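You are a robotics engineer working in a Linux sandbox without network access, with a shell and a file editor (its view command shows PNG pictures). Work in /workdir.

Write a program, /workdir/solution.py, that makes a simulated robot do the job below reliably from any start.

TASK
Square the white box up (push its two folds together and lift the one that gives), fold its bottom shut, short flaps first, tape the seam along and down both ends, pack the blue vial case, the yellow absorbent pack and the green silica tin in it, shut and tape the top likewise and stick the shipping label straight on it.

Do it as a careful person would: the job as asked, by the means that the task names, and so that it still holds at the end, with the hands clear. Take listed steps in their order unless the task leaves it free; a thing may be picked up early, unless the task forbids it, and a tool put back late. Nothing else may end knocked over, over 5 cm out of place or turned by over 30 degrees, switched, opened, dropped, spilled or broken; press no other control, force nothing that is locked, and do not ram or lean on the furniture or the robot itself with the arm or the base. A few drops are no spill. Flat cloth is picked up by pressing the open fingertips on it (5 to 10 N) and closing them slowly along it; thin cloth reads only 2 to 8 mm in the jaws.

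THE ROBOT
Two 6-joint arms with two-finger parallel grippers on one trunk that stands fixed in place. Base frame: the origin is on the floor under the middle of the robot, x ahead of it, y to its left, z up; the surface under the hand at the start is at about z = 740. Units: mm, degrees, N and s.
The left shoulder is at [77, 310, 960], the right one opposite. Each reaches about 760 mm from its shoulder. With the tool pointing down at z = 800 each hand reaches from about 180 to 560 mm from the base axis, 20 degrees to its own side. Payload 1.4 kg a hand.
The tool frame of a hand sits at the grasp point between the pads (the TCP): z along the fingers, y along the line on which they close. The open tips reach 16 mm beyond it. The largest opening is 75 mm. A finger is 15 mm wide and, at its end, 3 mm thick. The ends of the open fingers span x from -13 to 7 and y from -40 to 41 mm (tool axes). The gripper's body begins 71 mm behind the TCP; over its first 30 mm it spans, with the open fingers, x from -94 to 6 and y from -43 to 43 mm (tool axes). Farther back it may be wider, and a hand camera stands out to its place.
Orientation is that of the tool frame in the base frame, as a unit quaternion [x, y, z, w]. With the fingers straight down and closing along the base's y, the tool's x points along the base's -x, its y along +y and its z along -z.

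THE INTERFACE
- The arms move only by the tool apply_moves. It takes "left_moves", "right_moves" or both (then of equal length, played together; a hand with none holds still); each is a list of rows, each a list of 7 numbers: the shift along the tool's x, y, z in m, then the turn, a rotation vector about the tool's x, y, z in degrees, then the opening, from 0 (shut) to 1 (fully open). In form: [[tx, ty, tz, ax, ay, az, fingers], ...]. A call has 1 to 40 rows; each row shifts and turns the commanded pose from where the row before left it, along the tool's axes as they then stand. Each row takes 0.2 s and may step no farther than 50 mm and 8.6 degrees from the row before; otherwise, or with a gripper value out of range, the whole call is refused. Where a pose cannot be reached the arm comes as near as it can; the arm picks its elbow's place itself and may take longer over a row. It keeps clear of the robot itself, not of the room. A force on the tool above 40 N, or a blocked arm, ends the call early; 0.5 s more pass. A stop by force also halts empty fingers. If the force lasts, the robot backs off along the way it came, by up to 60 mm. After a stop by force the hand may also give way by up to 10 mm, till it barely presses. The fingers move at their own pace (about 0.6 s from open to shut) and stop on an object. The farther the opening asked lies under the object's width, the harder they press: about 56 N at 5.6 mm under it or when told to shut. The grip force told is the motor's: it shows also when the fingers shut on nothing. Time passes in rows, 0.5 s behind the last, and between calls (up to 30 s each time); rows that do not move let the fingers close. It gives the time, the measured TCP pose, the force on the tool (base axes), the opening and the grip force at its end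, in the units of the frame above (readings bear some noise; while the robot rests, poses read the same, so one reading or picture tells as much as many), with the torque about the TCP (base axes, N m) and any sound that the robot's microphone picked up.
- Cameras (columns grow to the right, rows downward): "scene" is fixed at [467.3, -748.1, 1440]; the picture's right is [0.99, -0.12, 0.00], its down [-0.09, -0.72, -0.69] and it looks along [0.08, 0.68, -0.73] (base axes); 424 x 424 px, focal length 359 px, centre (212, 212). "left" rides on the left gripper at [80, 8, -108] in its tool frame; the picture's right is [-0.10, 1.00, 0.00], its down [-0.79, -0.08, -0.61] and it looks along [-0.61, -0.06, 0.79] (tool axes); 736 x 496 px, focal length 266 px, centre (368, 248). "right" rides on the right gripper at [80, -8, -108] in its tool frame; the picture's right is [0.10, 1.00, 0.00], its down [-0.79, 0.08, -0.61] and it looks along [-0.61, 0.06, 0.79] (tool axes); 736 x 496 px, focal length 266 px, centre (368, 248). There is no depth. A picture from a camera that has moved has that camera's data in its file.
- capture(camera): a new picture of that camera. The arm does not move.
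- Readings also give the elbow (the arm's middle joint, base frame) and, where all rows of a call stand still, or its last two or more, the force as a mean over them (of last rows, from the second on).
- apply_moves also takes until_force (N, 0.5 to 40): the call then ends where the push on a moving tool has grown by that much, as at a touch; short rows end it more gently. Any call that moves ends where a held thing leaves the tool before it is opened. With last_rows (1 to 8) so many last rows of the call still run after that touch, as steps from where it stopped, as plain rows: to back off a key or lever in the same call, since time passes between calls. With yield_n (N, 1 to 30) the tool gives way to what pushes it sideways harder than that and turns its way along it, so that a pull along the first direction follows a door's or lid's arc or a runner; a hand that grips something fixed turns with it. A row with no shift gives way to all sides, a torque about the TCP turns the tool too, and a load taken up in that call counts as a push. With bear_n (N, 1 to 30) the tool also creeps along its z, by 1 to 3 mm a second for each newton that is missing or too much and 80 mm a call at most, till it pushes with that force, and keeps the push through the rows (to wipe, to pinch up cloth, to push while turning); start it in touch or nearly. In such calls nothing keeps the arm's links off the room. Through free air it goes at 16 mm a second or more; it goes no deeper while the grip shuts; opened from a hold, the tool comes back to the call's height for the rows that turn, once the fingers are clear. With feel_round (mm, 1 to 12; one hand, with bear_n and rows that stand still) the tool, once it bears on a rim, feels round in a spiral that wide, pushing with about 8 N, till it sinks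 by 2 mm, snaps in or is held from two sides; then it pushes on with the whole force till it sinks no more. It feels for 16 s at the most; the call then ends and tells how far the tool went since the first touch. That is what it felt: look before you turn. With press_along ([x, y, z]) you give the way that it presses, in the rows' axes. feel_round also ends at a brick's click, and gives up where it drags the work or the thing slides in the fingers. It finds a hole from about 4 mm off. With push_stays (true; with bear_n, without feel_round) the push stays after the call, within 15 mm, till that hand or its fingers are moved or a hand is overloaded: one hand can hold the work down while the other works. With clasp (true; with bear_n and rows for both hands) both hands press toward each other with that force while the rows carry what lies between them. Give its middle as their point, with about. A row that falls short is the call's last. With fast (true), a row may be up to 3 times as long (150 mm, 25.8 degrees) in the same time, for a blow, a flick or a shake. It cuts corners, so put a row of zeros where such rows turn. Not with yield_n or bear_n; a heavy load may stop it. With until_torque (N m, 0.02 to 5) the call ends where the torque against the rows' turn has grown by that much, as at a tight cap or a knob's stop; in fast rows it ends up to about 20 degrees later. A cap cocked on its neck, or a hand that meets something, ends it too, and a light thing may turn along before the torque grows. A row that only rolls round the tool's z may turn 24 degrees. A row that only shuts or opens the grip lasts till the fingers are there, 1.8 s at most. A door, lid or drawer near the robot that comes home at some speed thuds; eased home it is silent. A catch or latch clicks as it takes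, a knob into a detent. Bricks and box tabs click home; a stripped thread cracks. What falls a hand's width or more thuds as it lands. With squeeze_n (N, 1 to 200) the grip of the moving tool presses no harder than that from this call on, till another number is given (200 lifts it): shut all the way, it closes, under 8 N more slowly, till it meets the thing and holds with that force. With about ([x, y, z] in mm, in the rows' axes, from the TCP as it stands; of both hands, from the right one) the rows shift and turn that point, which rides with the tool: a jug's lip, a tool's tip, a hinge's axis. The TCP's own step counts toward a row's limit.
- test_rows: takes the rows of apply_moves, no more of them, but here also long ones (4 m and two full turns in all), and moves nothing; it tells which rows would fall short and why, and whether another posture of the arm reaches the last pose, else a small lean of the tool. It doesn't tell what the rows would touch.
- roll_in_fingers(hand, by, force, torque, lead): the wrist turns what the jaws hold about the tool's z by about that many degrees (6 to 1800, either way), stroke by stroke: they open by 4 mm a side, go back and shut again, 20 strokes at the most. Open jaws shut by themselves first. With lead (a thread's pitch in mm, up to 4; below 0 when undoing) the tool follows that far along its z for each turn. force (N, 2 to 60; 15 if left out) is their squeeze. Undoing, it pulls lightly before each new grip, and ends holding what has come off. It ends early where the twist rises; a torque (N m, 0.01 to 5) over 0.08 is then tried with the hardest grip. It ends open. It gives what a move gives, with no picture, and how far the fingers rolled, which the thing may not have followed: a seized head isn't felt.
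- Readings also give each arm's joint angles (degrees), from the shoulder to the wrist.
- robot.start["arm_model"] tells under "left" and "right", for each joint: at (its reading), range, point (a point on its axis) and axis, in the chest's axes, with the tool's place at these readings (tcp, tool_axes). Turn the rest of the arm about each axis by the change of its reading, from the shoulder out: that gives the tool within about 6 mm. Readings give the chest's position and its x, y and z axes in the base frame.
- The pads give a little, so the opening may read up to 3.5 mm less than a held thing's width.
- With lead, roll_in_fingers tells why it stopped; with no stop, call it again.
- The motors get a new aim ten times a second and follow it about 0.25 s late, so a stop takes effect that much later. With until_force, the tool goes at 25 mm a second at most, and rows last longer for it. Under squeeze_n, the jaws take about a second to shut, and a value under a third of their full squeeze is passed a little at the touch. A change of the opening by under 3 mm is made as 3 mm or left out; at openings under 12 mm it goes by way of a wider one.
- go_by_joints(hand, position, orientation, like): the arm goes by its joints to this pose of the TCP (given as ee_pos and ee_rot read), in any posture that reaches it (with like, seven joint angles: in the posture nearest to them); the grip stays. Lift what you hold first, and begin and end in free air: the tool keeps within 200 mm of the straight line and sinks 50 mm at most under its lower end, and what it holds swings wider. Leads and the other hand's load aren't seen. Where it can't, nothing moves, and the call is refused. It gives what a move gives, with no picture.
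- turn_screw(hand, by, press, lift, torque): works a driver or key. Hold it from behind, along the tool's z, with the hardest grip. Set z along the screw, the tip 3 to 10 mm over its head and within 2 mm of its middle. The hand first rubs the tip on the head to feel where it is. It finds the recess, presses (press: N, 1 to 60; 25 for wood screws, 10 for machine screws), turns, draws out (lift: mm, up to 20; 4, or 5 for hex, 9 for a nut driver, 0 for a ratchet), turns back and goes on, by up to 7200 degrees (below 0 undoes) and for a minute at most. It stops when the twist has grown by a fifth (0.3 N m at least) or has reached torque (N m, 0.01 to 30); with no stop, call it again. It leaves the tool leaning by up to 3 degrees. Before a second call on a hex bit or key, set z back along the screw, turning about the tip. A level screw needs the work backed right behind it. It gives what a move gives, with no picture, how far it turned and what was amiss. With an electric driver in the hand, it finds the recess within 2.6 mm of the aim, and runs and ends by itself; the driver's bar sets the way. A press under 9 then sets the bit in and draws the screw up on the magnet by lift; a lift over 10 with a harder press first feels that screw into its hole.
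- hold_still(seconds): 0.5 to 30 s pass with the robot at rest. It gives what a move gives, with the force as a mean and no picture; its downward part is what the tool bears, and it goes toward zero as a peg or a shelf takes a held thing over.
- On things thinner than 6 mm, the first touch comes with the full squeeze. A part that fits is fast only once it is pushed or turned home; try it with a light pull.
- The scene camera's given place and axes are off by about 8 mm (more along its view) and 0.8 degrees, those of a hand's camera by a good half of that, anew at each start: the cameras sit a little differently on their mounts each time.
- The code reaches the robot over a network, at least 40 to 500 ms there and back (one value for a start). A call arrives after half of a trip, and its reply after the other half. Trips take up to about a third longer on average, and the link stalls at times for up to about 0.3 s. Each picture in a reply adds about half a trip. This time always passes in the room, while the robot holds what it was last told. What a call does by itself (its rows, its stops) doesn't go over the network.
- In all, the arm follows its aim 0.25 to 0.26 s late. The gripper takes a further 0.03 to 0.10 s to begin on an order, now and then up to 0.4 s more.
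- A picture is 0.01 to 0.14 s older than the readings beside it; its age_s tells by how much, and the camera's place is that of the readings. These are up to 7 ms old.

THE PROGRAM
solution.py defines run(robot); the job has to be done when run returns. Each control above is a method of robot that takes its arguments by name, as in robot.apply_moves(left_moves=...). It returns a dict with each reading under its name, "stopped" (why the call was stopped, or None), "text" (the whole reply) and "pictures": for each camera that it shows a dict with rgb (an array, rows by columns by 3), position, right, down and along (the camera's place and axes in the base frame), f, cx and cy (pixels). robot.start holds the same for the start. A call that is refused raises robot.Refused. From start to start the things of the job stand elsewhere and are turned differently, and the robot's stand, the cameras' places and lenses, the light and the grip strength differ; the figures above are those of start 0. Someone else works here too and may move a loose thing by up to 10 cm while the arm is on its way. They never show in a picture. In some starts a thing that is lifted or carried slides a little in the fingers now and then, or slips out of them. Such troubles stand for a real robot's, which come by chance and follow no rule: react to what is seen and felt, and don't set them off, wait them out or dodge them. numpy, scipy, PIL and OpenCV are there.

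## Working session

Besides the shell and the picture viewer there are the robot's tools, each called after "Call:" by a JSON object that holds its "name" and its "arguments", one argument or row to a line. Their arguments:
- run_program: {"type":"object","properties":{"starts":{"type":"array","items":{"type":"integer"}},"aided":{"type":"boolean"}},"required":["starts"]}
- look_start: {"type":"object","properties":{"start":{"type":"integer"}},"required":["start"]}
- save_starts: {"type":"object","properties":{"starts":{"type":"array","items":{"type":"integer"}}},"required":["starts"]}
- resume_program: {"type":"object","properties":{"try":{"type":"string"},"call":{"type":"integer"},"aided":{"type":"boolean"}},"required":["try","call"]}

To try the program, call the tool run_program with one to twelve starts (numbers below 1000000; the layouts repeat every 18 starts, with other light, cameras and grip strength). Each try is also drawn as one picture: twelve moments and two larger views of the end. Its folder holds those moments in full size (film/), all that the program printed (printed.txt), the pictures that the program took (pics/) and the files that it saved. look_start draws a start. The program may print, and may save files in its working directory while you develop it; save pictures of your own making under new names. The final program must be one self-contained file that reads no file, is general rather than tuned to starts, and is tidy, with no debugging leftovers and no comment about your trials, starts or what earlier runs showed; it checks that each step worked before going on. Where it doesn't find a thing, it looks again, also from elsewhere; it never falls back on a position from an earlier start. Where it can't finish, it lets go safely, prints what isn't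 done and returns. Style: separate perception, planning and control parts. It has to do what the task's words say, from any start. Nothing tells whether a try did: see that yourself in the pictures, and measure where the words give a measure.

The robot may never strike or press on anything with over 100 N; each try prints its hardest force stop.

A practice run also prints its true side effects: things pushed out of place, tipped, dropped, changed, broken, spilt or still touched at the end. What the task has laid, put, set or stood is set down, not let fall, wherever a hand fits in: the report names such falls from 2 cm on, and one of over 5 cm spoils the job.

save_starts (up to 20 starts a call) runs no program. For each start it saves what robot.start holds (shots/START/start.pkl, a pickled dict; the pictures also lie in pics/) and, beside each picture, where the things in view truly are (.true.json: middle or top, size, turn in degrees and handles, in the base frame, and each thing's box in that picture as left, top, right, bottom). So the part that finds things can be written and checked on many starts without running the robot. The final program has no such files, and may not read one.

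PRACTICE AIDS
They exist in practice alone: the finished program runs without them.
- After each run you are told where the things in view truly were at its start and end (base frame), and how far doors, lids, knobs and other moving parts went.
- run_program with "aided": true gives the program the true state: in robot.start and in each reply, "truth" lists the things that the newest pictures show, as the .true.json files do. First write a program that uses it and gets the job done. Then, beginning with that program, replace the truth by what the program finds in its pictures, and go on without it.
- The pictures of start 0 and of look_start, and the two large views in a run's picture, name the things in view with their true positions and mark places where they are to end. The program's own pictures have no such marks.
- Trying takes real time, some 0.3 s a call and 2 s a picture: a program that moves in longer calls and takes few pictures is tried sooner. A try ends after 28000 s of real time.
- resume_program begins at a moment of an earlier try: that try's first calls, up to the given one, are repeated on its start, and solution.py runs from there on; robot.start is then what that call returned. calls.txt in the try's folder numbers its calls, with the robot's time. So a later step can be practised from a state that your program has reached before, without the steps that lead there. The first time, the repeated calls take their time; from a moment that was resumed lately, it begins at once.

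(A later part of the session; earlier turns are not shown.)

View /workdir/runs/104_start26/film.png

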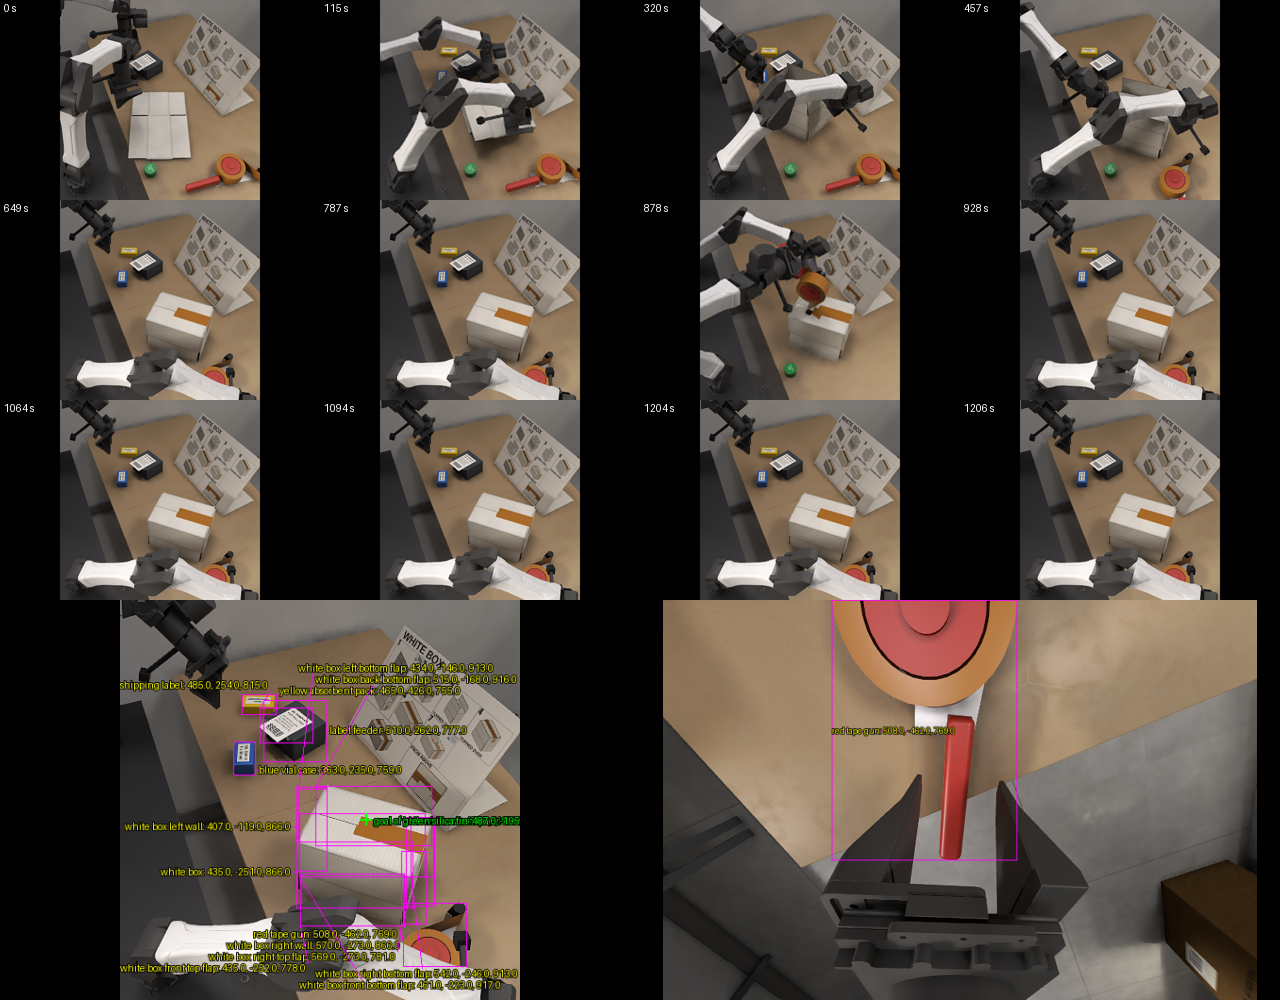

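```bash
cd /workdir && cut -c1-150 runs/104_start26/log.txt | sed -n '95,200p' | grep "heard\|fit_across\|slide\|failed"; echo ======; cut -c1-150 runs/104_start37/log.txt | sed -n '/== 2/,$p' | grep -v "pe gun\|^ [a-z_]* .*w[0-9]" | head -70
```

```text
  [311] heard rip, rip stopped None
  [313] heard rip, rip, rip stopped None
  [316] heard rip stopped None
  [317] heard rip stopped None
  [318] heard snap stopped None
  [320] heard rip, snap stopped None
A try failed, as the tape does not cover the seam.
  [358] slide_in_jaws 7.31694070783416
  [360] fit_across -10
  [363] heard rip, rip stopped None
  [365] heard rip, rip, rip, rip stopped None
  [368] heard rip stopped None
  [369] heard rip stopped None
  [370] heard snap stopped None
  [372] heard rip, snap stopped None
A try failed, as the tape does not cover the seam.
  [411] slide_in_jaws 3.094924540832581
  [413] fit_across -3
  [416] heard rip, rip stopped None
  [418] heard rip, rip, rip, rip stopped None
  [419] heard rip stopped None
  [423] heard snap stopped None
A try failed, as the tape does not cover the seam.
  [464] slide_in_jaws 2.762502373251027
  [466] fit_across -4
  [469] heard rip, rip stopped None
  [471] heard rip, rip, rip stopped None
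  [472] heard rip stopped None
  [476] heard snap stopped None
A try failed, as the tape does not cover the seam.
ERR Trouble('5 tries in a row failed') ['persist:2505']
======
== 2 call 64 t=146
   stand the box on end
  [68] box (530,-18,79) tip90 lean7 [0,0,0,0] T (522,-16,80) z818 tip90 wall82  1s
  [75] box (549,-28,89) tip90 lean7 [0,0,0,0] T (545,-28,89) z818 tip90 wall82  1s
  [79] box (548,-28,89) tip90 lean8 [0,0,0,0] T (545,-28,89) z818 tip90 wall82  2s
  [99] box (443,1,91) tip0 lean0 [0,0,0,0] T (438,1,90) z864 tip178 wall89  1s
== 3 call 99 t=219
   fold the bottom's short flaps in
  [103] box (442,-1,91) tip0 lean1 [0,0,0,0] T (438,1,90) z864 tip178 wall89  0s
  [111] box (445,-5,90) tip0 lean2 [12,0,0,0] T (440,-3,90) z864 tip178 wall89 lb16 1s
  [119] box (444,-4,91) tip0 lean3 [14,17,0,0] T (440,-1,91) z864 tip178 wall88 rb16 lb16 2s
  [123] box (443,-4,92) tip0 lean2 [14,17,0,0] T (440,-1,91) z864 tip178 wall88 rb16 lb16 1s
  [131] box (444,-7,91) tip0 lean2 [85,83,0,0] T (440,-3,90) z864 tip178 wall87 rb86 lb85 2s
== 4 call 131 t=292
   shut and tape the bottom
  [153] box (447,-5,91) tip0 lean1 [90,90,0,0] T (440,-3,90) z864 tip178 wall87 rb86 lb85 1s
  [160] box (496,-160,138) tip0 lean1 [90,90,0,0] T (493,-160,139) z866 tip180 wall87 rb86 lb85 1s
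  [164] box (496,-163,136) tip0 lean1 [90,90,0,0] T (490,-164,137) z866 tip180 wall87 rb86 lb85 1s
  [172] box (498,-165,135) tip0 lean2 [90,90,65,0] T (493,-163,134) z866 tip180 wall88 rb86 lb88 fb32 3s
  [180] l case NOT FOUND, guess (461,378,42) T (455,374,42) z759 1s
  [180] box (496,-166,135) tip0 lean1 [90,90,65,33] T (492,-166,134) z866 tip180 wall88 bb34 rb87 lb87 fb32 3s
  [187] box (498,-165,135) tip0 lean1 [90,90,45,46] T (493,-164,134) z866 tip180 wall88 bb47 rb88 lb88 fb48 2s
  [200] slide_in_jaws 9.858464402668803
  [202] box (497,-166,134) tip0 lean1 [90,90,45,46] T (493,-164,134) z866 tip180 wall88 bb47 rb88 lb88 fb48 1s
  [202] fit_across -6
  [205] heard rip stopped None
  [206] heard rip stopped None
  [207] heard rip stopped None
  [212] heard rip, rip stopped None
  [214] heard rip stopped None
  [215] heard rip, rip stopped None
  [217] heard snap stopped None
  [226] box (404,-74,114) tip0 lean1 [90,90,90,90] T (400,-72,113) z866 tip180 wall87 bb90 lb90 fb90 1s
A try failed, as the tape does not cover the seam.
== r229 call 229 t=539
  [239] box (403,-74,114) tip0 lean2 [90,90,87,89] T (400,-72,113) z866 tip180 wall87 bb90 rb90 lb90 fb90 2s
  [243] box (405,-74,113) tip0 lean2 [90,90,87,89] T (400,-72,113) z866 tip180 wall87 bb90 rb90 fb90 1s
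  [250] box (483,-170,143) tip0 lean3 [90,90,87,89] T (480,-166,142) z866 tip180 wall87 bb90 rb90 fb90 1s
  [263] slide_in_jaws 13.661246504772802
== r263 call 263 t=612
  [275] box (482,-166,143) tip0 lean2 [90,90,87,89] T (478,-166,142) z866 tip180 wall87 bb90 rb90 lb90 fb90 bt8 1s
  [288] slide_in_jaws 2.7724986358796433
  [290] box (483,-169,142) tip0 lean2 [90,90,87,89] T (478,-166,142) z866 tip180 wall87 bb90 rb90 lb90 fb90 1s
  [290] fit_across -3
  [293] heard rip, rip stopped None
  [295] heard rip, rip, rip stopped None
  [300] heard snap stopped None
  [315] box (485,-167,143) tip0 lean2 [90,90,90,90] T (482,-170,144) z866 tip180 wall88 bb90 rb90 lb90 fb90 1s
A try failed, as the tape does not cover the seam.
== r318 call 318 t=760
  [328] box (485,-169,143) tip0 lean2 [90,90,88,89] T (481,-168,142) z866 tip180 wall88 bb90 rb90 lb90 fb90 bt9 2s
  [341] slide_in_jaws 3.798774220757915
  [343] box (486,-169,142) tip0 lean2 [90,90,88,89] T (481,-168,142) z866 tip180 wall88 bb90 rb90 lb90 fb90 1s
  [343] fit_across -3
  [346] heard rip, rip stopped None
  [348] heard rip, rip, rip, rip stopped None
  [351] heard rip stopped None
  [353] heard snap stopped None
  [355] heard rip, snap stopped None
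  [368] box (487,-170,143) tip0 lean2 [90,90,90,90] T (484,-172,144) z866 tip180 wall88 bb90 rb90 lb90 fb90 1s
A try failed, as the tape does not cover the seam.
== r371 call 371 t=901
  [381] box (486,-172,144) tip0 lean2 [90,90,88,89] T (483,-170,142) z866 tip180 wall88 bb90 rb90 lb90 fb90 bt8 2s
  [393] heard thud stopped stopped in row 33 (right hand): the held thing left the tool; the commanded pose is now the measured one
A try failed, as a move was stopped: stopped in row 33 (right hand): the held thing left the tool; the commanded pose is now the measured one.
ERR Trouble('5 tries in a row failed') ['persist:2505']
== err call 395 t=954
```

```bash
cd /workdir && cut -c1-150 runs/104_start23/log.txt | sed -n '/== 1/,/== r/p' | head -70; sed -n '/^# --- tap/,/^# --- pack/p' src/e_planning3.py | head -150
```

```text
== 1 call 29 t=48
   square the box up
 opening ->(450,-10,17) w3.3 8s  xtures/0@then26=3
 dragging  w2.0 0s  
 opening ->(450,-9,17) w3.3 5s  xtures/0@then26=3
 dragging  w0.0 0s  
  [51] at box (456,-8,15) T (463,-19,14) 1s
 opening  w5.5 0s  xtures/0@then26=3 feeder/3@rest16=5
  [55] at box (457,-7,15) T (463,-19,14) 0s
  [66] box (434,88,105) tip90 lean17 [0,0,0,0] T (440,78,104) z815 tip90 wall72  3s
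== 2 call 66 t=145
   stand the box on end
 standing_up ->(563,15,94) w1.3 6s  
 shifting  w1.3 0s  
  [70] box (433,88,104) tip90 lean16 [0,0,0,0] T (440,78,104) z815 tip90 wall72  1s
  [77] box (568,9,98) tip90 lean15 [0,0,0,0] T (569,-6,97) z816 tip90 wall75  4s
 standing_up  w1.0 1s  
  [81] box (566,49,96) tip90 lean38 [0,0,0,0] T (562,-8,93) z815 tip90 wall72  4s
 standing_up ->(564,-110,107) w3.9 11s  fing2@take2=4
 shifting  w1.2 0s  
  [85] box (556,29,96) tip90 lean14 [0,0,0,0] T (562,16,95) z816 tip90 wall76  1s
 shifting  w1.0 0s  
  [89] box (557,25,94) tip90 lean15 [0,0,0,0] T (562,12,95) z816 tip90 wall73  1s
  [96] box (566,-115,107) tip90 lean14 [0,0,0,0] T (568,-127,107) z816 tip90 wall75  1s
 standing_up  w3.1 2s  fing1@take2=3 fing2@take2=3
  [100] box (565,-116,107) tip90 lean17 [0,0,0,0] T (566,-128,106) z815 tip90 wall72  1s
  [120] box (415,-13,94) tip0 lean1 [0,0,0,0] T (420,-22,92) z866 tip180 wall87  1s
== 3 call 120 t=272
   fold the bottom's short flaps in
 folding_short  w2.3 0s  
 bending  w0.5 0s  
  [124] box (416,-12,94) tip0 lean3 [0,0,0,0] T (420,-22,92) z866 tip180 wall87  1s
 bending  w0.0 0s  
  [132] box (421,-16,95) tip0 lean3 [11,0,0,0] T (424,-26,94) z866 tip180 wall85 lb16 1s
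  [140] box (418,-13,98) tip0 lean6 [13,7,0,0] T (422,-22,95) z866 tip180 wall84 rb16 lb16 2s
 bending  w0.0 0s  
  [144] box (417,-13,98) tip0 lean7 [13,7,0,0] T (422,-22,95) z866 tip180 wall84 rb16 lb16 1s
 bending ->(447,-22,104) w0.1 2s  
 shifting  w1.0 0s  
  [152] box (416,-17,99) tip0 lean11 [13,7,-3,0] T (420,-26,98) z866 tip180 wall78 rb16 lb16 1s
  [159] box (474,-26,121) tip0 lean15 [13,7,-3,0] T (478,-30,122) z866 tip180 wall68 bb-4 rb16 lb16 fb-4 1s
 bending  w0.0 0s  
  [163] box (475,-22,123) tip0 lean20 [13,7,-3,0] T (478,-30,122) z866 tip180 wall68 bb-4 rb16 lb16 fb-4 1s
 bending  w0.4 0s  
  [171] box (468,-25,121) tip0 lean20 [13,7,-3,-3] T (468,-38,119) z866 tip180 wall71 rb15 lb16 1s
  [179] box (478,-17,119) tip0 lean18 [11,16,-3,-3] T (476,-28,114) z866 tip180 wall76 rb16 lb15 2s
 folding_short ->(438,31,97) w2.2 2s  
 shifting  w0.0 1s  
  [183] box (472,-18,116) tip0 lean15 [11,16,-3,-3] T (476,-28,114) z866 tip180 wall76 rb16 lb15 1s
  [190] box (459,35,103) tip0 lean19 [11,16,-3,-3] T (464,24,101) z866 tip180 wall71 bb-3 rb16 lb15 1s
 folding_short  w2.6 1s  
  [194] box (457,35,103) tip0 lean19 [11,16,-3,-3] T (464,24,101) z866 tip180 wall71 bb-3 rb16 lb15 1s
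  [196] heard None stopped stopped in row 38 (left hand): the force on the tool passed its limit at 42 N (the readings are from after the stop); the c
A try failed, as a move was stopped: stopped in row 38 (left hand): the force on the tool passed its limit at 42 N (the readings are from after the st
== r198 call 198 t=421
```

```bash
cd /workdir && sed -n '1,178p' src/e_planning3.py
```

```text
# --- the recipes ----------------------------------------------------------------------

X, Y = EYE[0], EYE[1]
END_WALL = HALF_LENGTH + HALF_CARD


def resting(hand, outward=0.0):
    return Aim(tool_at(hand, mirrored(hand, (outward - 10, -25, 125, 45, 10, 0))), 1.0)


REST = {hand: resting(hand) for hand in HANDS}


def touch(frame, point, R, into, force=0.0, grip=0.0, down=0.0):
    """The fingertips at a point of a frame, leading with the corner that meets the surface first."""
    x, y, _ = np.tanh(4 * into @ R)
    at = vec(9 * x - 3, 3 * y * (grip == 0), 16)
    return Aim(frame @ placing(at, vec(*point), R), grip, frame.R @ into * force - UP * down, at)


def both(aim_of):
    return {hand: aim_of(hand, SIDE[hand]) for hand in HANDS}


def way(start, goal, bow):
    """Places from a start to a goal, on a line that may bow toward the robot or away."""
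    return [start.toward(goal, share).shifted(X * bow * sin(180 * share)) for share in (0.25, 0.5, 0.75, 1)]


@recipe(tilt=(0, 14, 40), apart=(60, 110, 150), near=(-40, 10, 60), bow=(-60, 0, 60))
def dragging(flat, goal, tilt, apart, near, bow):
    """Two fingertips on top of the flat box slide it over the table."""
    def press(place, height, force=0, toward=None):
        def aim(hand, side):
            point = vec(-near, apart * side, 11 + height)
            aim = touch(Frame(), place @ point, leaning(-25 * side, tilt, -25 * side), -UP, force)
            drag = (toward or place) @ point - place @ point
            return aim._replace(push=aim.push + drag / (np.linalg.norm(drag) + 1) * force * 0.6)
        return both(aim)

    script, places = Script(), [flat.place, *way(flat.place, goal, bow)]
    script.add("ready", flat.model, **press(flat.place, 45))
    for force in (0, 5):
        script.add("take", flat.model, **press(flat.place, 0, force))
    for place, toward in zip(places, [*places[1:], goal]):
        script.add("shift", flat.at(place).model, **press(place, 0, 5, toward))
    for height in (0, 45):
        script.add("leave", **press(goal, height))
    return script


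@recipe(left_toward=(-110, -50, -10), left_tilt=(20, 45, 70), right_toward=(10, 55, 120), right_tilt=(20, 42, 70),
        left_roll=(-100, 0, 100), right_roll=(-100, 0, 100), follow=(0, 0.5, 1), near=(-25, 0, 25),
        up=(-15, 10, 30), bow=(-60, 0, 60))
def shifting(carton, goal, left_toward, left_tilt, right_toward, right_tilt, left_roll, right_roll,
             follow, near, up, bow):
    """Two fingertips, one on each end wall, slide the box over the table. They go a little far, as it trails."""
    lean = {"left": (left_toward, left_tilt, left_toward + left_roll),
            "right": (right_toward, right_tilt, right_toward + right_roll)}

    def hold(place, gap, force=0, raised=0):
        middle = (carton.place.yaw + goal.yaw) / 2
        turn = rot_z(follow * (place.yaw - middle) + (middle - 90) / 2 - place.yaw)
        point = vec(0, near, carton.attitude.p[2] + up + raised) - X * up * sin(carton.lean) * sin(carton.tip)
        return both(lambda hand, side: touch(place, point + X * side * (END_WALL + gap),
                                             turn @ leaning(*lean[hand]), -side * X, force))

    script, ahead = Script(), goal.p - carton.place.p
    beyond = Frame(goal.p + 5 * ahead / (np.linalg.norm(ahead) + 3),
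                   goal.R @ rot_z(2.5 * np.tanh((goal.yaw - carton.place.yaw) / 3) * (carton.tip != 90)))
    script.add("ready", carton.solid, **hold(carton.place, 28, raised=10))
    script.add("take", carton.solid, **hold(carton.place, 0))
    for place in (carton.place, *way(carton.place, beyond, bow)):
        script.add("shift", carton.at(place).solid, **hold(place, 0, 8))
    script.add("leave", **hold(beyond, 0))
    script.add("leave", carton.at(goal).solid, **hold(goal, 28, raised=10))
    return script


SLACK, UPPER_LAYER = 8.0, 10.2


def lying(angle):
    """The place of the box in that of the flat box, when its short walls have come up by an angle."""
    return level(0, 75 - HALF_WIDTH * cos(angle), 90, 0)


@recipe(station=((450, 500, 560), (-260, -100, 100), (-25, 0, 25)),
        left_toward=(-115, -90, -50), left_tilt=(20, 28, 36), right_lean=(15, 18, 26), right_forward=(5, 14, 30))
def opening(box, height, left_toward, left_tilt, right_lean, right_forward):
    """One open finger of the right hand pushes its fold toward the other and carries it up by friction.

    It takes the walls well past square, so that they spring back to about square. The fold gives
    only if that finger is on the upper layer alone and the left hand's on the lower one.
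    """
    start = 0 if box.name == FLAT else 90 - box.lean
    floor = (box.place @ lying(start).inverse if start else box.place) @ Frame(Y * SLACK)

    def raised_to(angle):
        return Carton(BOX, floor @ lying(angle), tip=90, lean=90 - angle)

    def stop(force=0, down=6, back=0, raised=0):
        point = (0, 185 + back, raised + 6 * sin(left_tilt))
        return touch(floor, point, leaning(left_toward, left_tilt), -Y, force, down=down)

    def finger(angle, gap, z, push=ZERO):
        R, tip = axes((tan(right_forward), tan(right_lean), -1), (-1, 0.15, 0)), vec(6, -FULL_OPENING / 2, 16)
        point = vec(0, -35 - 150 * cos(angle) - gap, 150 * sin(angle) + z)
        return Aim(floor @ placing(tip, point, R), 1.0, floor.R @ push, tip)

    def fold(angle, force, raised=0):
        return finger(angle, 0, 3.5 + raised, vec(0, cos(angle), -sin(angle)) * force)

    script, away = Script(), SLACK + 14
    script.add("ready", box.model, left=stop(0, 0, 0, 35), right=finger(start, away, 40))
    script.add("sound", box.model, left=stop(0, 0), right=finger(start, away, min(height, 1)))
    script.add("sound", left=stop(), right=finger(start, away, min(height, 1), -4 * UP))
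    for gap, force in ((12, 0), (-6, 0), (0, 10 * (start < 15))):
        script.add("take", left=stop(force), right=finger(start, gap, height, Y * force))
    for angle, force in ((9, 12), (9, 28), (16, 22), (28, 14), (45, 9), (60, 8), (75, 8), (90, 8)):
        if angle > start:
            script.add("lift" if angle < 50 else "raise", left=stop(force * cos(angle)), right=fold(angle, force))
    script.add("clear", raised_to(90).model, left=stop(0, 0, 8, 0))
    script.add("clear", raised_to(90).model, left=stop(0, 0, 20, 40))
    script.add("rest", raised_to(135).model, left=REST["left"])
    for angle, force, raised in ((105, 7, 0), (120, 6, 0), (132, 5, 0), (141, 5, 0), (128, 4, 0), (112, 2, 0),
                                 (96, 0, 0), (84, 0, 12), (84, 0, 40)):
        script.add("over", right=fold(angle, force, raised))
    script.result = raised_to(85)
    return script.then(standing_up(script.result, y=np.clip(script.result.place.p[1], -100, 60)))


@recipe(station=((470, 510, 570), (-170, -20, 130), (65, 90, 115)),
        x=(380, 402, 470), y=(-170, -10, 130), yaw=(62, 90, 118), pitch=(7, 15, 22), last=(14, 19, 27),
        lift=(25, 45, 70), up=(-8, 6, 25), deep=(17, 23, 34))
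def standing_up(carton, x, y, yaw, pitch, last, lift, up, deep, sole=1.0):
    """Both hands pinch the short flaps that face the robot and turn that end up.

    The wrists cannot turn all the way, so the box is rested on an edge, at the height called its sole,
    and the flaps swing in a light grip for the last part.
    """
    grasp = axes((0, sin(pitch), -cos(pitch)), Y)

    def pinch(box, grip, back=0, raised=0, turn=0):
        return both(lambda hand, side: Aim(box.frame.raised(raised) @ Frame(
            (side * HALF_LENGTH - up * sin(box.lean), -up * cos(box.lean), SHORT_HINGE + FLAP - deep + back), rot_x(turn) @ grasp), grip))

    def tipped(tip):
        box = replace(carton, lean=0.0, tip=tip)
        shift = HALF_WIDTH * (1 - cos(tip)) + box.depth * sin(tip)
        return box.at(level(x, y, yaw) @ Frame(Y * shift))

    script = Script()
    script.add("ready", carton.solid, **pinch(carton, 0.6, 68, 15))
    script.add("take", carton.solid, **pinch(carton, 0.6, 55))
    script.add("take", carton.without(*SHORT_FLAPS), False, **pinch(carton, 0.6))
    for share in np.linspace(0, 1, 7):
        box = replace(carton, lean=0.0, tip=90 + (last - 90) * share,
                      place=carton.place.toward(tipped(last).place, share))
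        height = lift + (18 - lift) * share
        script.add("turn", box.at(box.place.raised(height)).solid, **pinch(box, 0, raised=height))
    script.add("rest", **pinch(tipped(last), 0, raised=sole))
    for tip in np.linspace(last, 0, 3)[1:]:
        script.add("swing", tipped(tip).solid, **pinch(tipped(tip), 0, raised=sole - 2, turn=tip - last))
    script.add("leave", tipped(0).solid, **pinch(tipped(0), 0.5, 68, turn=-last - 15))
    script.result = tipped(0)
    return script.then(folding_short(tipped(0)))


FOLDING_STATION = ((380, 425, 470), (-170, -10, 130), (62, 90, 118))
TAPING_STATION = ((460, 497, 535), (-215, -178, -140), (130, 138, 146))
TAPE_END = 54.0
# A flap that has been folded by some angle springs back to about this share of it.
KEPT = 0.42
# The way along each flap's hinge to the robot, for a short flap, or to the left, for a long one.
TOWARD = (-1, 1, 1, -1)
```

```bash
cd /workdir && sed -n '236,400p' src/e_planning3.py; cat src/f_control.py | sed -n '1,204p'
```

```text
@recipe(right_along=(-40, -15, 40), right_slant=(-0.1, 0.3, 0.9), right_tilt=(15, 30, 50),
        left_along=(-10, 15, 50), left_slant=(0, 0.15, 0.6), left_tilt=(35, 52, 68))
def folding_long(carton, right_along, right_slant, right_tilt, left_along, left_slant, left_tilt):
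    """Both long flaps, already bent, are pushed level. The fingertips leave outward, lest they clasp the rising flaps."""
    right, left = (right_slant, -sin(right_tilt), -cos(right_tilt)), (-sin(left_tilt), left_slant, -cos(left_tilt))

    def add(name, angle, **how):
        script.add(name, carton.folded(max(angle, 35), *LONG_FLAPS).without(*SHORT_FLAPS),
                   right=on_flap(carton, 2, axes(right, Y), right_along, angle, **how),
                   left=on_flap(carton, 3, axes(left, Y), left_along, angle, **how))

    script = Script()
    add("ready", 15, out=20, radius=105)
    for angle, force in ((15, 0), (35, 0), (55, 3), (75, 4), (90, 6), (97, 7)):
        add("fold", angle, force=force)
    for angle, force, radius in ((88, 3, 50), (65, 0, 46), (40, 0, 46), (15, 0, 55)):
        add("leave", angle, force=force, radius=radius)
    add("leave", 15, out=20, radius=105)
    script.result = carton.expected(46, *LONG_FLAPS)
    return script


@recipe(station=TAPING_STATION, hold_along=(50, 68, 85), hold_tilt=(22, 32, 38), brace_along=(-30, 45, 62),
        brace_toward=(100, 130, 150), brace_tilt=(35, 62, 76), brace_grip=(0.6, 0.8, 1), flip=[0, 180])
def taping(carton, gun, grasp, hold_along, hold_tilt, brace_along, brace_toward, brace_tilt, brace_grip, flip):
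    """The left hand holds the flaps shut, then steadies the box; the right one rolls the tape on."""
    script, top, box = Script(), carton.top, replace(carton, flaps=SHUT).solid
    wall = END_WALL + ROLLER_RADIUS

    def roll(name, along, height, lean, push=ZERO, **left):
        R = axes(Y, (-sin(lean), 0, -cos(lean)))
        place = top @ placing(ROLLER, vec(along, 0, height), R)
        aim = Aim(place @ grasp, 0.0, top.R @ push, grasp.inverse @ ROLLER)
        script.add(name, box, carried=gun.at(place).model, right=aim, **left)

    def hold(height, force=0, back=0):
        return touch(top, (hold_along + back, 0, height), axes((-sin(hold_tilt), 0, -cos(hold_tilt)), X), -UP, force, 1.0)

    def brace(height, force=0):
        across = -66 + brace_grip * FULL_OPENING / 2 * abs(cos(brace_toward))
        return touch(top, (brace_along, across, height), leaning(brace_toward, brace_tilt, brace_toward + flip),
                     -UP, force, brace_grip)

    # The arm is so soft at the roller that it is led clear past each corner before it presses the other way.
    on_top, pause = ROLLER_RADIUS, -25
    roll("ready", -wall - 40, -25, -2, left=hold(95, back=20))
    for height, force in ((45, 0), (0, 12), (0, 26)):
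        script.add("hold", box, left=hold(height, force))
    for along, height, force in ((-wall - 15, -TAPE_END, 0), (-wall, -TAPE_END, 0), (-wall, -TAPE_END, 5), (-wall, -14, 5)):
        roll("wall", along, height, -10, X * force)
    roll("wall", -wall, on_top + 10, -3, 3 * X)
    roll("wall", 8 - END_WALL, on_top + 10, -3)
    roll("start", 8 - END_WALL, on_top, -3, -6 * UP)
    roll("start", pause, on_top, 0, -6 * UP)
    for name, aim in (("let go", hold(0)), ("let go", hold(35)), ("swap", brace(35)),
                      ("brace", brace(0)), ("brace", brace(0, 28))):
        roll(name, pause, on_top, 0, -6 * UP, left=aim)
    for along, lean, force in ((40, 20, 6), (80, 35, 6), (END_WALL - 6, 50, 5), (END_WALL + 6, 55, 2), (wall + 8, 60, 0)):
        roll("finish", along, on_top, lean, -force * UP)
    roll("finish", wall + 8, -8, 60)
    for height in (-8, 6 - TAPE_END):
        roll("finish", wall, height, 60, -5 * X)
    roll("cut", wall, -TAPE_END, 30, -4 * X)
    roll("leave", wall + 20, -TAPE_END, 30)
    roll("leave", wall + 20, 45, 30, left=brace(0))
    script.add("leave", box, left=brace(35))
    return script


@recipe(station=((385, 440, 490), (-170, -10, 130), (62, 90, 118)),
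        x=(365, 480, 540), y=(-170, -10, 130), yaw=(65, 90, 115), cant=(8, 12, 15), roll=(12, 25, 42), up=(30, 42, 48))
def laying_down(carton, x, y, yaw, cant, roll, up):
    """The open fingertips clasp the end walls and turn the open end from below toward the robot."""
    fin = vec(0, -cos(roll), -sin(roll))

    def clasp(box, gap, force=0):
        return both(lambda hand, side: touch(
            box.frame, (side * (END_WALL + gap), -up, 0),
            axes(-side * X * cos(cant) - fin * sin(cant), -fin), -side * X, force, 1.0))

    script, lying = Script(), replace(carton, place=level(x, y, yaw), tip=90.0)
    script.add("ready", carton.solid, **clasp(carton, 25))
    for force in (0, 15):
        script.add("take", carton.solid, **clasp(carton, 0, force))
    for share in np.linspace(0, 1, 7):
        box = replace(carton, place=carton.place.toward(lying.place, share).raised(14), tip=180 - 90 * share)
        script.add("turn", box.solid, **clasp(box, 0, 15))
    for gap, force in ((0, 15), (0, 0), (25, 0)):
        script.add("leave", lying.solid, **clasp(lying, gap, force))
    script.result = lying
    return script.then(standing_up(lying, x=420, y=y))


def grasp_of(point, tilt, flipped=False, turn=0.0):
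    """The tool in a thing's frame, pointing down and along its x."""
    return Frame(ZERO, rot_z(turn)) @ Frame(point, axes((sin(tilt), 0, -cos(tilt)), X if flipped else -X))


# The gun can be worked only with this grasp, which is out of reach unless it lies near and at an angle.
WORKING_GRASP = grasp_of((-85.5, HANDLE[1], 21), 15, flipped=True)


def carrying_grasp(tilt):
    return grasp_of((-99.5, HANDLE[1], 21), tilt)


def add_taking(script, thing, hand, grasp, lift, *beside):
    tool, near, opening = thing.place @ grasp, joined(thing.model, *beside), thing.holding.opening
    script.add("ready", near, **{hand: Aim(tool.backed(75), opening), OTHER[hand]: REST[OTHER[hand]]})
    script.add("near", **{hand: Aim(tool.backed(45), opening)})
    script.add("take", near, **{hand: Aim(tool, opening)})
    script.add("lift", **{hand: Aim(tool.raised(lift), 0.0)})
    script.grasp = grasp


def moving(thing, hand, grasp, goal, lift, *beside):
    script, near = Script(), joined(*beside) if beside else None
    add_taking(script, thing, hand, grasp, lift, *beside)
    for place in way(thing.place.raised(lift), goal.raised(lift), 0):
        script.add("carry", near, False, thing.at(place).model, **{hand: Aim(place @ grasp, 0.0)})
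    for back in (0, 75):
        script.add("leave", near, False, **{hand: Aim((goal @ grasp).backed(back), thing.holding.opening)})
    script.result = thing.at(goal)
    return script


def item_grasp(item, tilt, ahead, flipped, end, spin):
    if item.name == TIN:
        return grasp_of((0, 0, item.size[2] - 12), tilt, flipped, spin - item.place.yaw if item.is_round else end)
    return grasp_of((ahead, 0, item.size[2] - 10), tilt, flipped, end)


@recipe(tilt=(0, 15, 55), spin=(-100, 0, 100), turn=(-90, 0, 90), lift=(12, 20, 120), end=[0, 180], flipped=[False, True])
def setting_aside(item, hand, spot, tilt, spin, turn, lift, end, flipped):
    grasp = item_grasp(item, tilt, 0, flipped, end, spin)
    return moving(item, hand, grasp, level(*spot[:2], item.place.yaw + turn), lift)


@recipe(toward=(-70, 0, 70), tilt=(10, 25, 38), roll=(-100, 0, 100), heading=(-70, 0, 70), distance=(60, 100, 130))
def drawing_in(item, hand, toward, tilt, roll, heading, distance):
    """A fingertip on top of an item that cannot be gripped where it lies slides it toward the arm."""
    x, y, _ = item.place.p - arm_base(hand)
    script, outward = Script(), bearing(y, x)
    R, drag = leaning(outward + toward, tilt, outward + toward + roll), rot_z(outward + heading) @ -X

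    def add(name, share, height, force=0, pull=0, **other):
        script.result = item.at(item.place.shifted(drag * distance * share))
        aim = touch(Frame(), script.result.place.p - 8 * drag + UP * (item.size[2] + height), R, -UP, force)
        script.add(name, script.result.model, **{hand: aim._replace(push=aim.push + drag * pull)}, **other)

    add("ready", 0, 45, **{OTHER[hand]: REST[OTHER[hand]]})
    for share, height, force, pull in ((0, 0, 0, 0), (0, 0, 6, 0), (0.3, 0, 6, 3), (0.65, 0, 6, 3), (1, 0, 6, 3),
                                       (1, 0, 0, 0), (1, 45, 0, 0)):
        add("draw", share, height, force, pull)
    return script


@recipe(x=(400, 520, 640), y=(-560, -420, -250), yaw=(30, 62, 100), lift=(15, 25, 60), tilt=(5, 20, 50))
def parking_gun(gun, x, y, yaw, lift, tilt):
    """The gun is laid down at an angle at which the working grasp is within reach."""
    script = moving(gun, "right", carrying_grasp(tilt), level(x, y, yaw), lift)
    script.update({"next " + name: run for name, run in taking_gun(script.result).items()})
    return script


# ======================================================================================
# Control
# ======================================================================================

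# What a hand carries: the thing as it lay, and the tool's frame in that of the thing.
Load = namedtuple("Load", "thing grasp")


class Arms:
    """Moves both arms by true poses of their tools, allowing for their soft, offset joints."""

    def __init__(self, robot):
        self.robot, self.reply = robot, robot.start
        self.offsets = {hand: np.zeros(6) for hand in HANDS}
        self.load, self.heard = dict.fromkeys(HANDS), ""
        self.aim = {hand: Aim(self.tool(hand), 1.0) for hand in HANDS}
        self.told = {hand: tool_at(hand, self.readings(hand)) for hand in HANDS}

    # --- readings ---

    def readings(self, hand):
        j, side = self.reply[hand + "_joint angles"], -SIDE[hand]
        return vec(side * j[0], j[1], j[3], j[4], side * (j[5] - 90), side * j[6])

    def joints(self, hand):
        return self.readings(hand) + self.offsets[hand]

    def tool(self, hand):
        return tool_at(hand, self.joints(hand))

    def width(self, hand):
        return self.reply[hand + "_grip_width"]

    def borne(self):
        """The upward force on both hands together, as the motors tell it."""
        return sum(self.reply[hand + "_force"][2] for hand in HANDS)

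    def pushing(self, hand, at=FINGERTIP):
        """The force that the hand exerts, judged by how far its joints give."""
        give = np.radians(joints_at(hand, self.told[hand]) - self.readings(hand))
        trust = 1 / vec(1.2, 1.2, 1.2, 0.1, 0.1, 0.08)
        levers = jacobian(hand, self.joints(hand), self.tool(hand) @ at).T
        return np.linalg.lstsq(levers * trust[:, None], JOINT_STIFFNESS * give * trust, rcond=None)[0]

    def shape(self, hand, q=None, grip=None):
        q = self.joints(hand) if q is None else q
        shape = arm_shape(hand, q, self.width(hand) / FULL_OPENING if grip is None else grip)
        if self.load[hand]:
            thing, grasp = self.load[hand]
            shape = balls(shape, carried(tool_at(hand, q) @ grasp.inverse, bulk(thing.form)))
        return shape

    def recalibrate(self, offsets):
        self.offsets = offsets
        for hand in HANDS:
            q = joints_at(hand, self.told[hand]) + offsets[hand]
            self.aim[hand] = Aim(tool_at(hand, q), self.aim[hand].grip)

    def anchor(self, hand):
        """Makes the robot's own idea of the commanded pose the same as the one kept here."""
        told = self.told[hand]
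        self._call(self.robot.go_by_joints, hand=hand, position=told.p.tolist(),
                   orientation=Rotation.from_matrix(told.R).as_quat().tolist(),
                   like=list(self.reply[hand + "_joint angles"]))

    def relax(self, *hands):
        """Makes the hands aim for where they are."""
        for hand in hands:
            self.aim[hand] = Aim(self.tool(hand), self.aim[hand].grip)
            self.told[hand] = tool_at(hand, self.readings(hand))
            with suppress(Trouble):
                self.anchor(hand)

    # --- moves ---

    def move(self, step=30.0, turn=6.0, squeeze=None, **ways):
        """Leads each named hand straight through its aims, in step with the other one."""
        ways = {hand: [as_aim(aim) for aim in (way if isinstance(way, list) else [way])]
                for hand, way in ways.items()}
        tracks = {hand: [self.aim[hand]] for hand in ways}
        for k in range(max(map(len, ways.values()))):
            legs = {hand: (tracks[hand][-1], way[min(k, len(way) - 1)]) for hand, way in ways.items()}
            count = max(rows_needed(a, b, step, turn) for a, b in legs.values())
            for hand, (a, b) in legs.items():
                tracks[hand] += [between(a, b, (i + 1) / count) for i in range(count)]
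        self._play({hand: track[1:] for hand, track in tracks.items()}, {"squeeze_n": squeeze} if squeeze else {})

    def follow(self, poses, step=6.0, turn=3.0, squeeze=None):
        """Goes through the poses of a script."""
        ways = {hand: [self.aim[hand]] for hand in HANDS if any(hand in pose.aims for pose in poses)}
        for pose, (hand, way) in product(poses, ways.items()):
            way.append(pose.aims.get(hand, way[-1]))
        self.move(step, turn, squeeze, **{hand: way[1:] for hand, way in ways.items()})

    def grip(self, squeeze=200, **grips):
        self.move(squeeze=squeeze, **{hand: [self.aim[hand]._replace(grip=grip)] * 2
                                      for hand, grip in grips.items()})

    def withdraw(self, hand):
        """Lets go of whatever is in the fingers, and draws the hand back as far as its joints allow."""
        self.grip(**{hand: min(self.width(hand) + 14, FULL_OPENING) / FULL_OPENING})
        tool = self.aim[hand].tool
        for away in (tool.backed(80), tool.backed(40).raised(40), tool.raised(50), tool.backed(30)):
            if joint_margin(joints_at(hand, away)) > 3:
                self.move(8, **{hand: away})
                return

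    def travel(self, blocks, **goals):
        """Takes each named hand to its aim through free air."""
        goals = {hand: as_aim(goal) for hand, goal in goals.items()}
        goals = {hand: between(self.aim[hand], goal, 1.0) for hand, goal in goals.items()}
        routes = self._routes(blocks, goals)
        for stage in [routes] if self._fit_together(routes, goals) else [[r] for r in routes]:
            count = max(len(way) for _, way in stage)
            self.move(step=45, turn=7.5, **{
                hand: [Aim(tool_at(hand, way[min(k, len(way) - 1)]), goals[hand].grip)
                       for k in range(count)] for hand, way in stage})

    def _routes(self, blocks, goals):
        """The ways of the hands, in an order in which they can be gone one after the other."""
        failure = None
        for order in (list(goals), list(goals)[::-1])[:len(goals)]:
            at, routes = {hand: joints_at(hand, self.aim[hand].tool) for hand in HANDS}, []
            try:
                for hand in order:
                    goal, other = joints_at(hand, goals[hand].tool), OTHER[hand]
                    if joint_margin(goal) < 0:
                        raise Trouble(f"the {hand} hand cannot reach its goal")
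                    grip = goals[hand].grip
                    route = Route(hand, self.offsets[hand], partial(self.shape, hand, grip=grip), blocks,
                                  guarded(other, at[other], self.shape(other, at[other])), at[hand], goal)
                    if route.ends[1][1] < -3:
                        raise Trouble(f"the {hand} hand has no room at its goal")
                    way = route.find()
                    routes.append((hand, np.vstack([joint_line(a, b, 6) for a, b in zip(way, way[1:])])))
                    at[hand] = goal
                return routes
            except Trouble as trouble:
                failure = trouble
        raise failure

    def _fit_together(self, routes, goals):
        if len(routes) < 2:
            return True
        apart = []
        for k in range(max(len(way) for _, way in routes)):
            at = {hand: way[min(k, len(way) - 1)] for hand, way in routes}
            apart.append(gap_between(*(guarded(hand, q, self.shape(hand, q, goals[hand].grip)) for hand, q in at.items())))
        return min(apart) >= min(2 * TRAVEL_GAP, apart[0], apart[-1])

    def _command(self, hand, aim):
        """The pose to tell the robot for an aim."""
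        burden = 0.0
        if self.load[hand]:
            thing, grasp = self.load[hand]
            burden = jacobian(hand, joints_at(hand, aim.tool), (aim.tool @ grasp.inverse).p)[2] * thing.holding.weight
        q = told_joints(hand, aim, self.offsets[hand], burden)
        if joint_margin(q) < 0:
            raise Trouble(f"the {hand} hand cannot reach {aim.tool.p.round()}")
        return tool_at(hand, q)

    def _play(self, tracks, options):
        commands = {hand: [self.told[hand]] + [self._command(hand, aim) for aim in track]
                    for hand, track in tracks.items()}
        count, self.heard = len(next(iter(tracks.values()))), ""
        for first in range(0, count, 40):
            part = range(first, min(first + 40, count))
            rows = {hand + "_moves": [row(*commands[hand][k:k + 2], tracks[hand][k].grip) for k in part]
                    for hand in tracks}
            self._call(self.robot.apply_moves, **rows, **options)
            for hand in tracks:
                self.aim[hand], self.told[hand] = tracks[hand][part[-1]], commands[hand][part[-1] + 1]
            self.heard += str(self.reply.get("heard") or "")
            stopped = self.reply["stopped"]
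            if stopped or "out of reach" in self.reply["text"]:
                self.relax(*tracks)
                raise Trouble(f"a move was stopped: {stopped}" if stopped else "an arm fell short of its aim")

    def _call(self, control, **arguments):
        try:
            self.reply = control(**arguments)
        except self.robot.Refused as refusal:
            raise Trouble(f"the robot refused a move: {refusal}") from refusal


def as_aim(goal):
    return goal if isinstance(goal, Aim) else Aim(goal)


def rows_needed(a, b, step, turn):
    distance, angle = a.tool.apart(b.tool)
    return int(max(1, np.ceil(max(distance / step, angle / turn, np.linalg.norm(b.push - a.push) / 3))))


def between(a, b, share):
    return Aim(a.tool.toward(b.tool, share), a.grip if b.grip is None else b.grip,
               a.push + (b.push - a.push) * share, a.at + (b.at - a.at) * share)


def row(before, after, grip):
    change = before.inverse @ after
    return [*(change.p / 1000).tolist(), *turn_of(change.R).tolist(), float(grip)]
```

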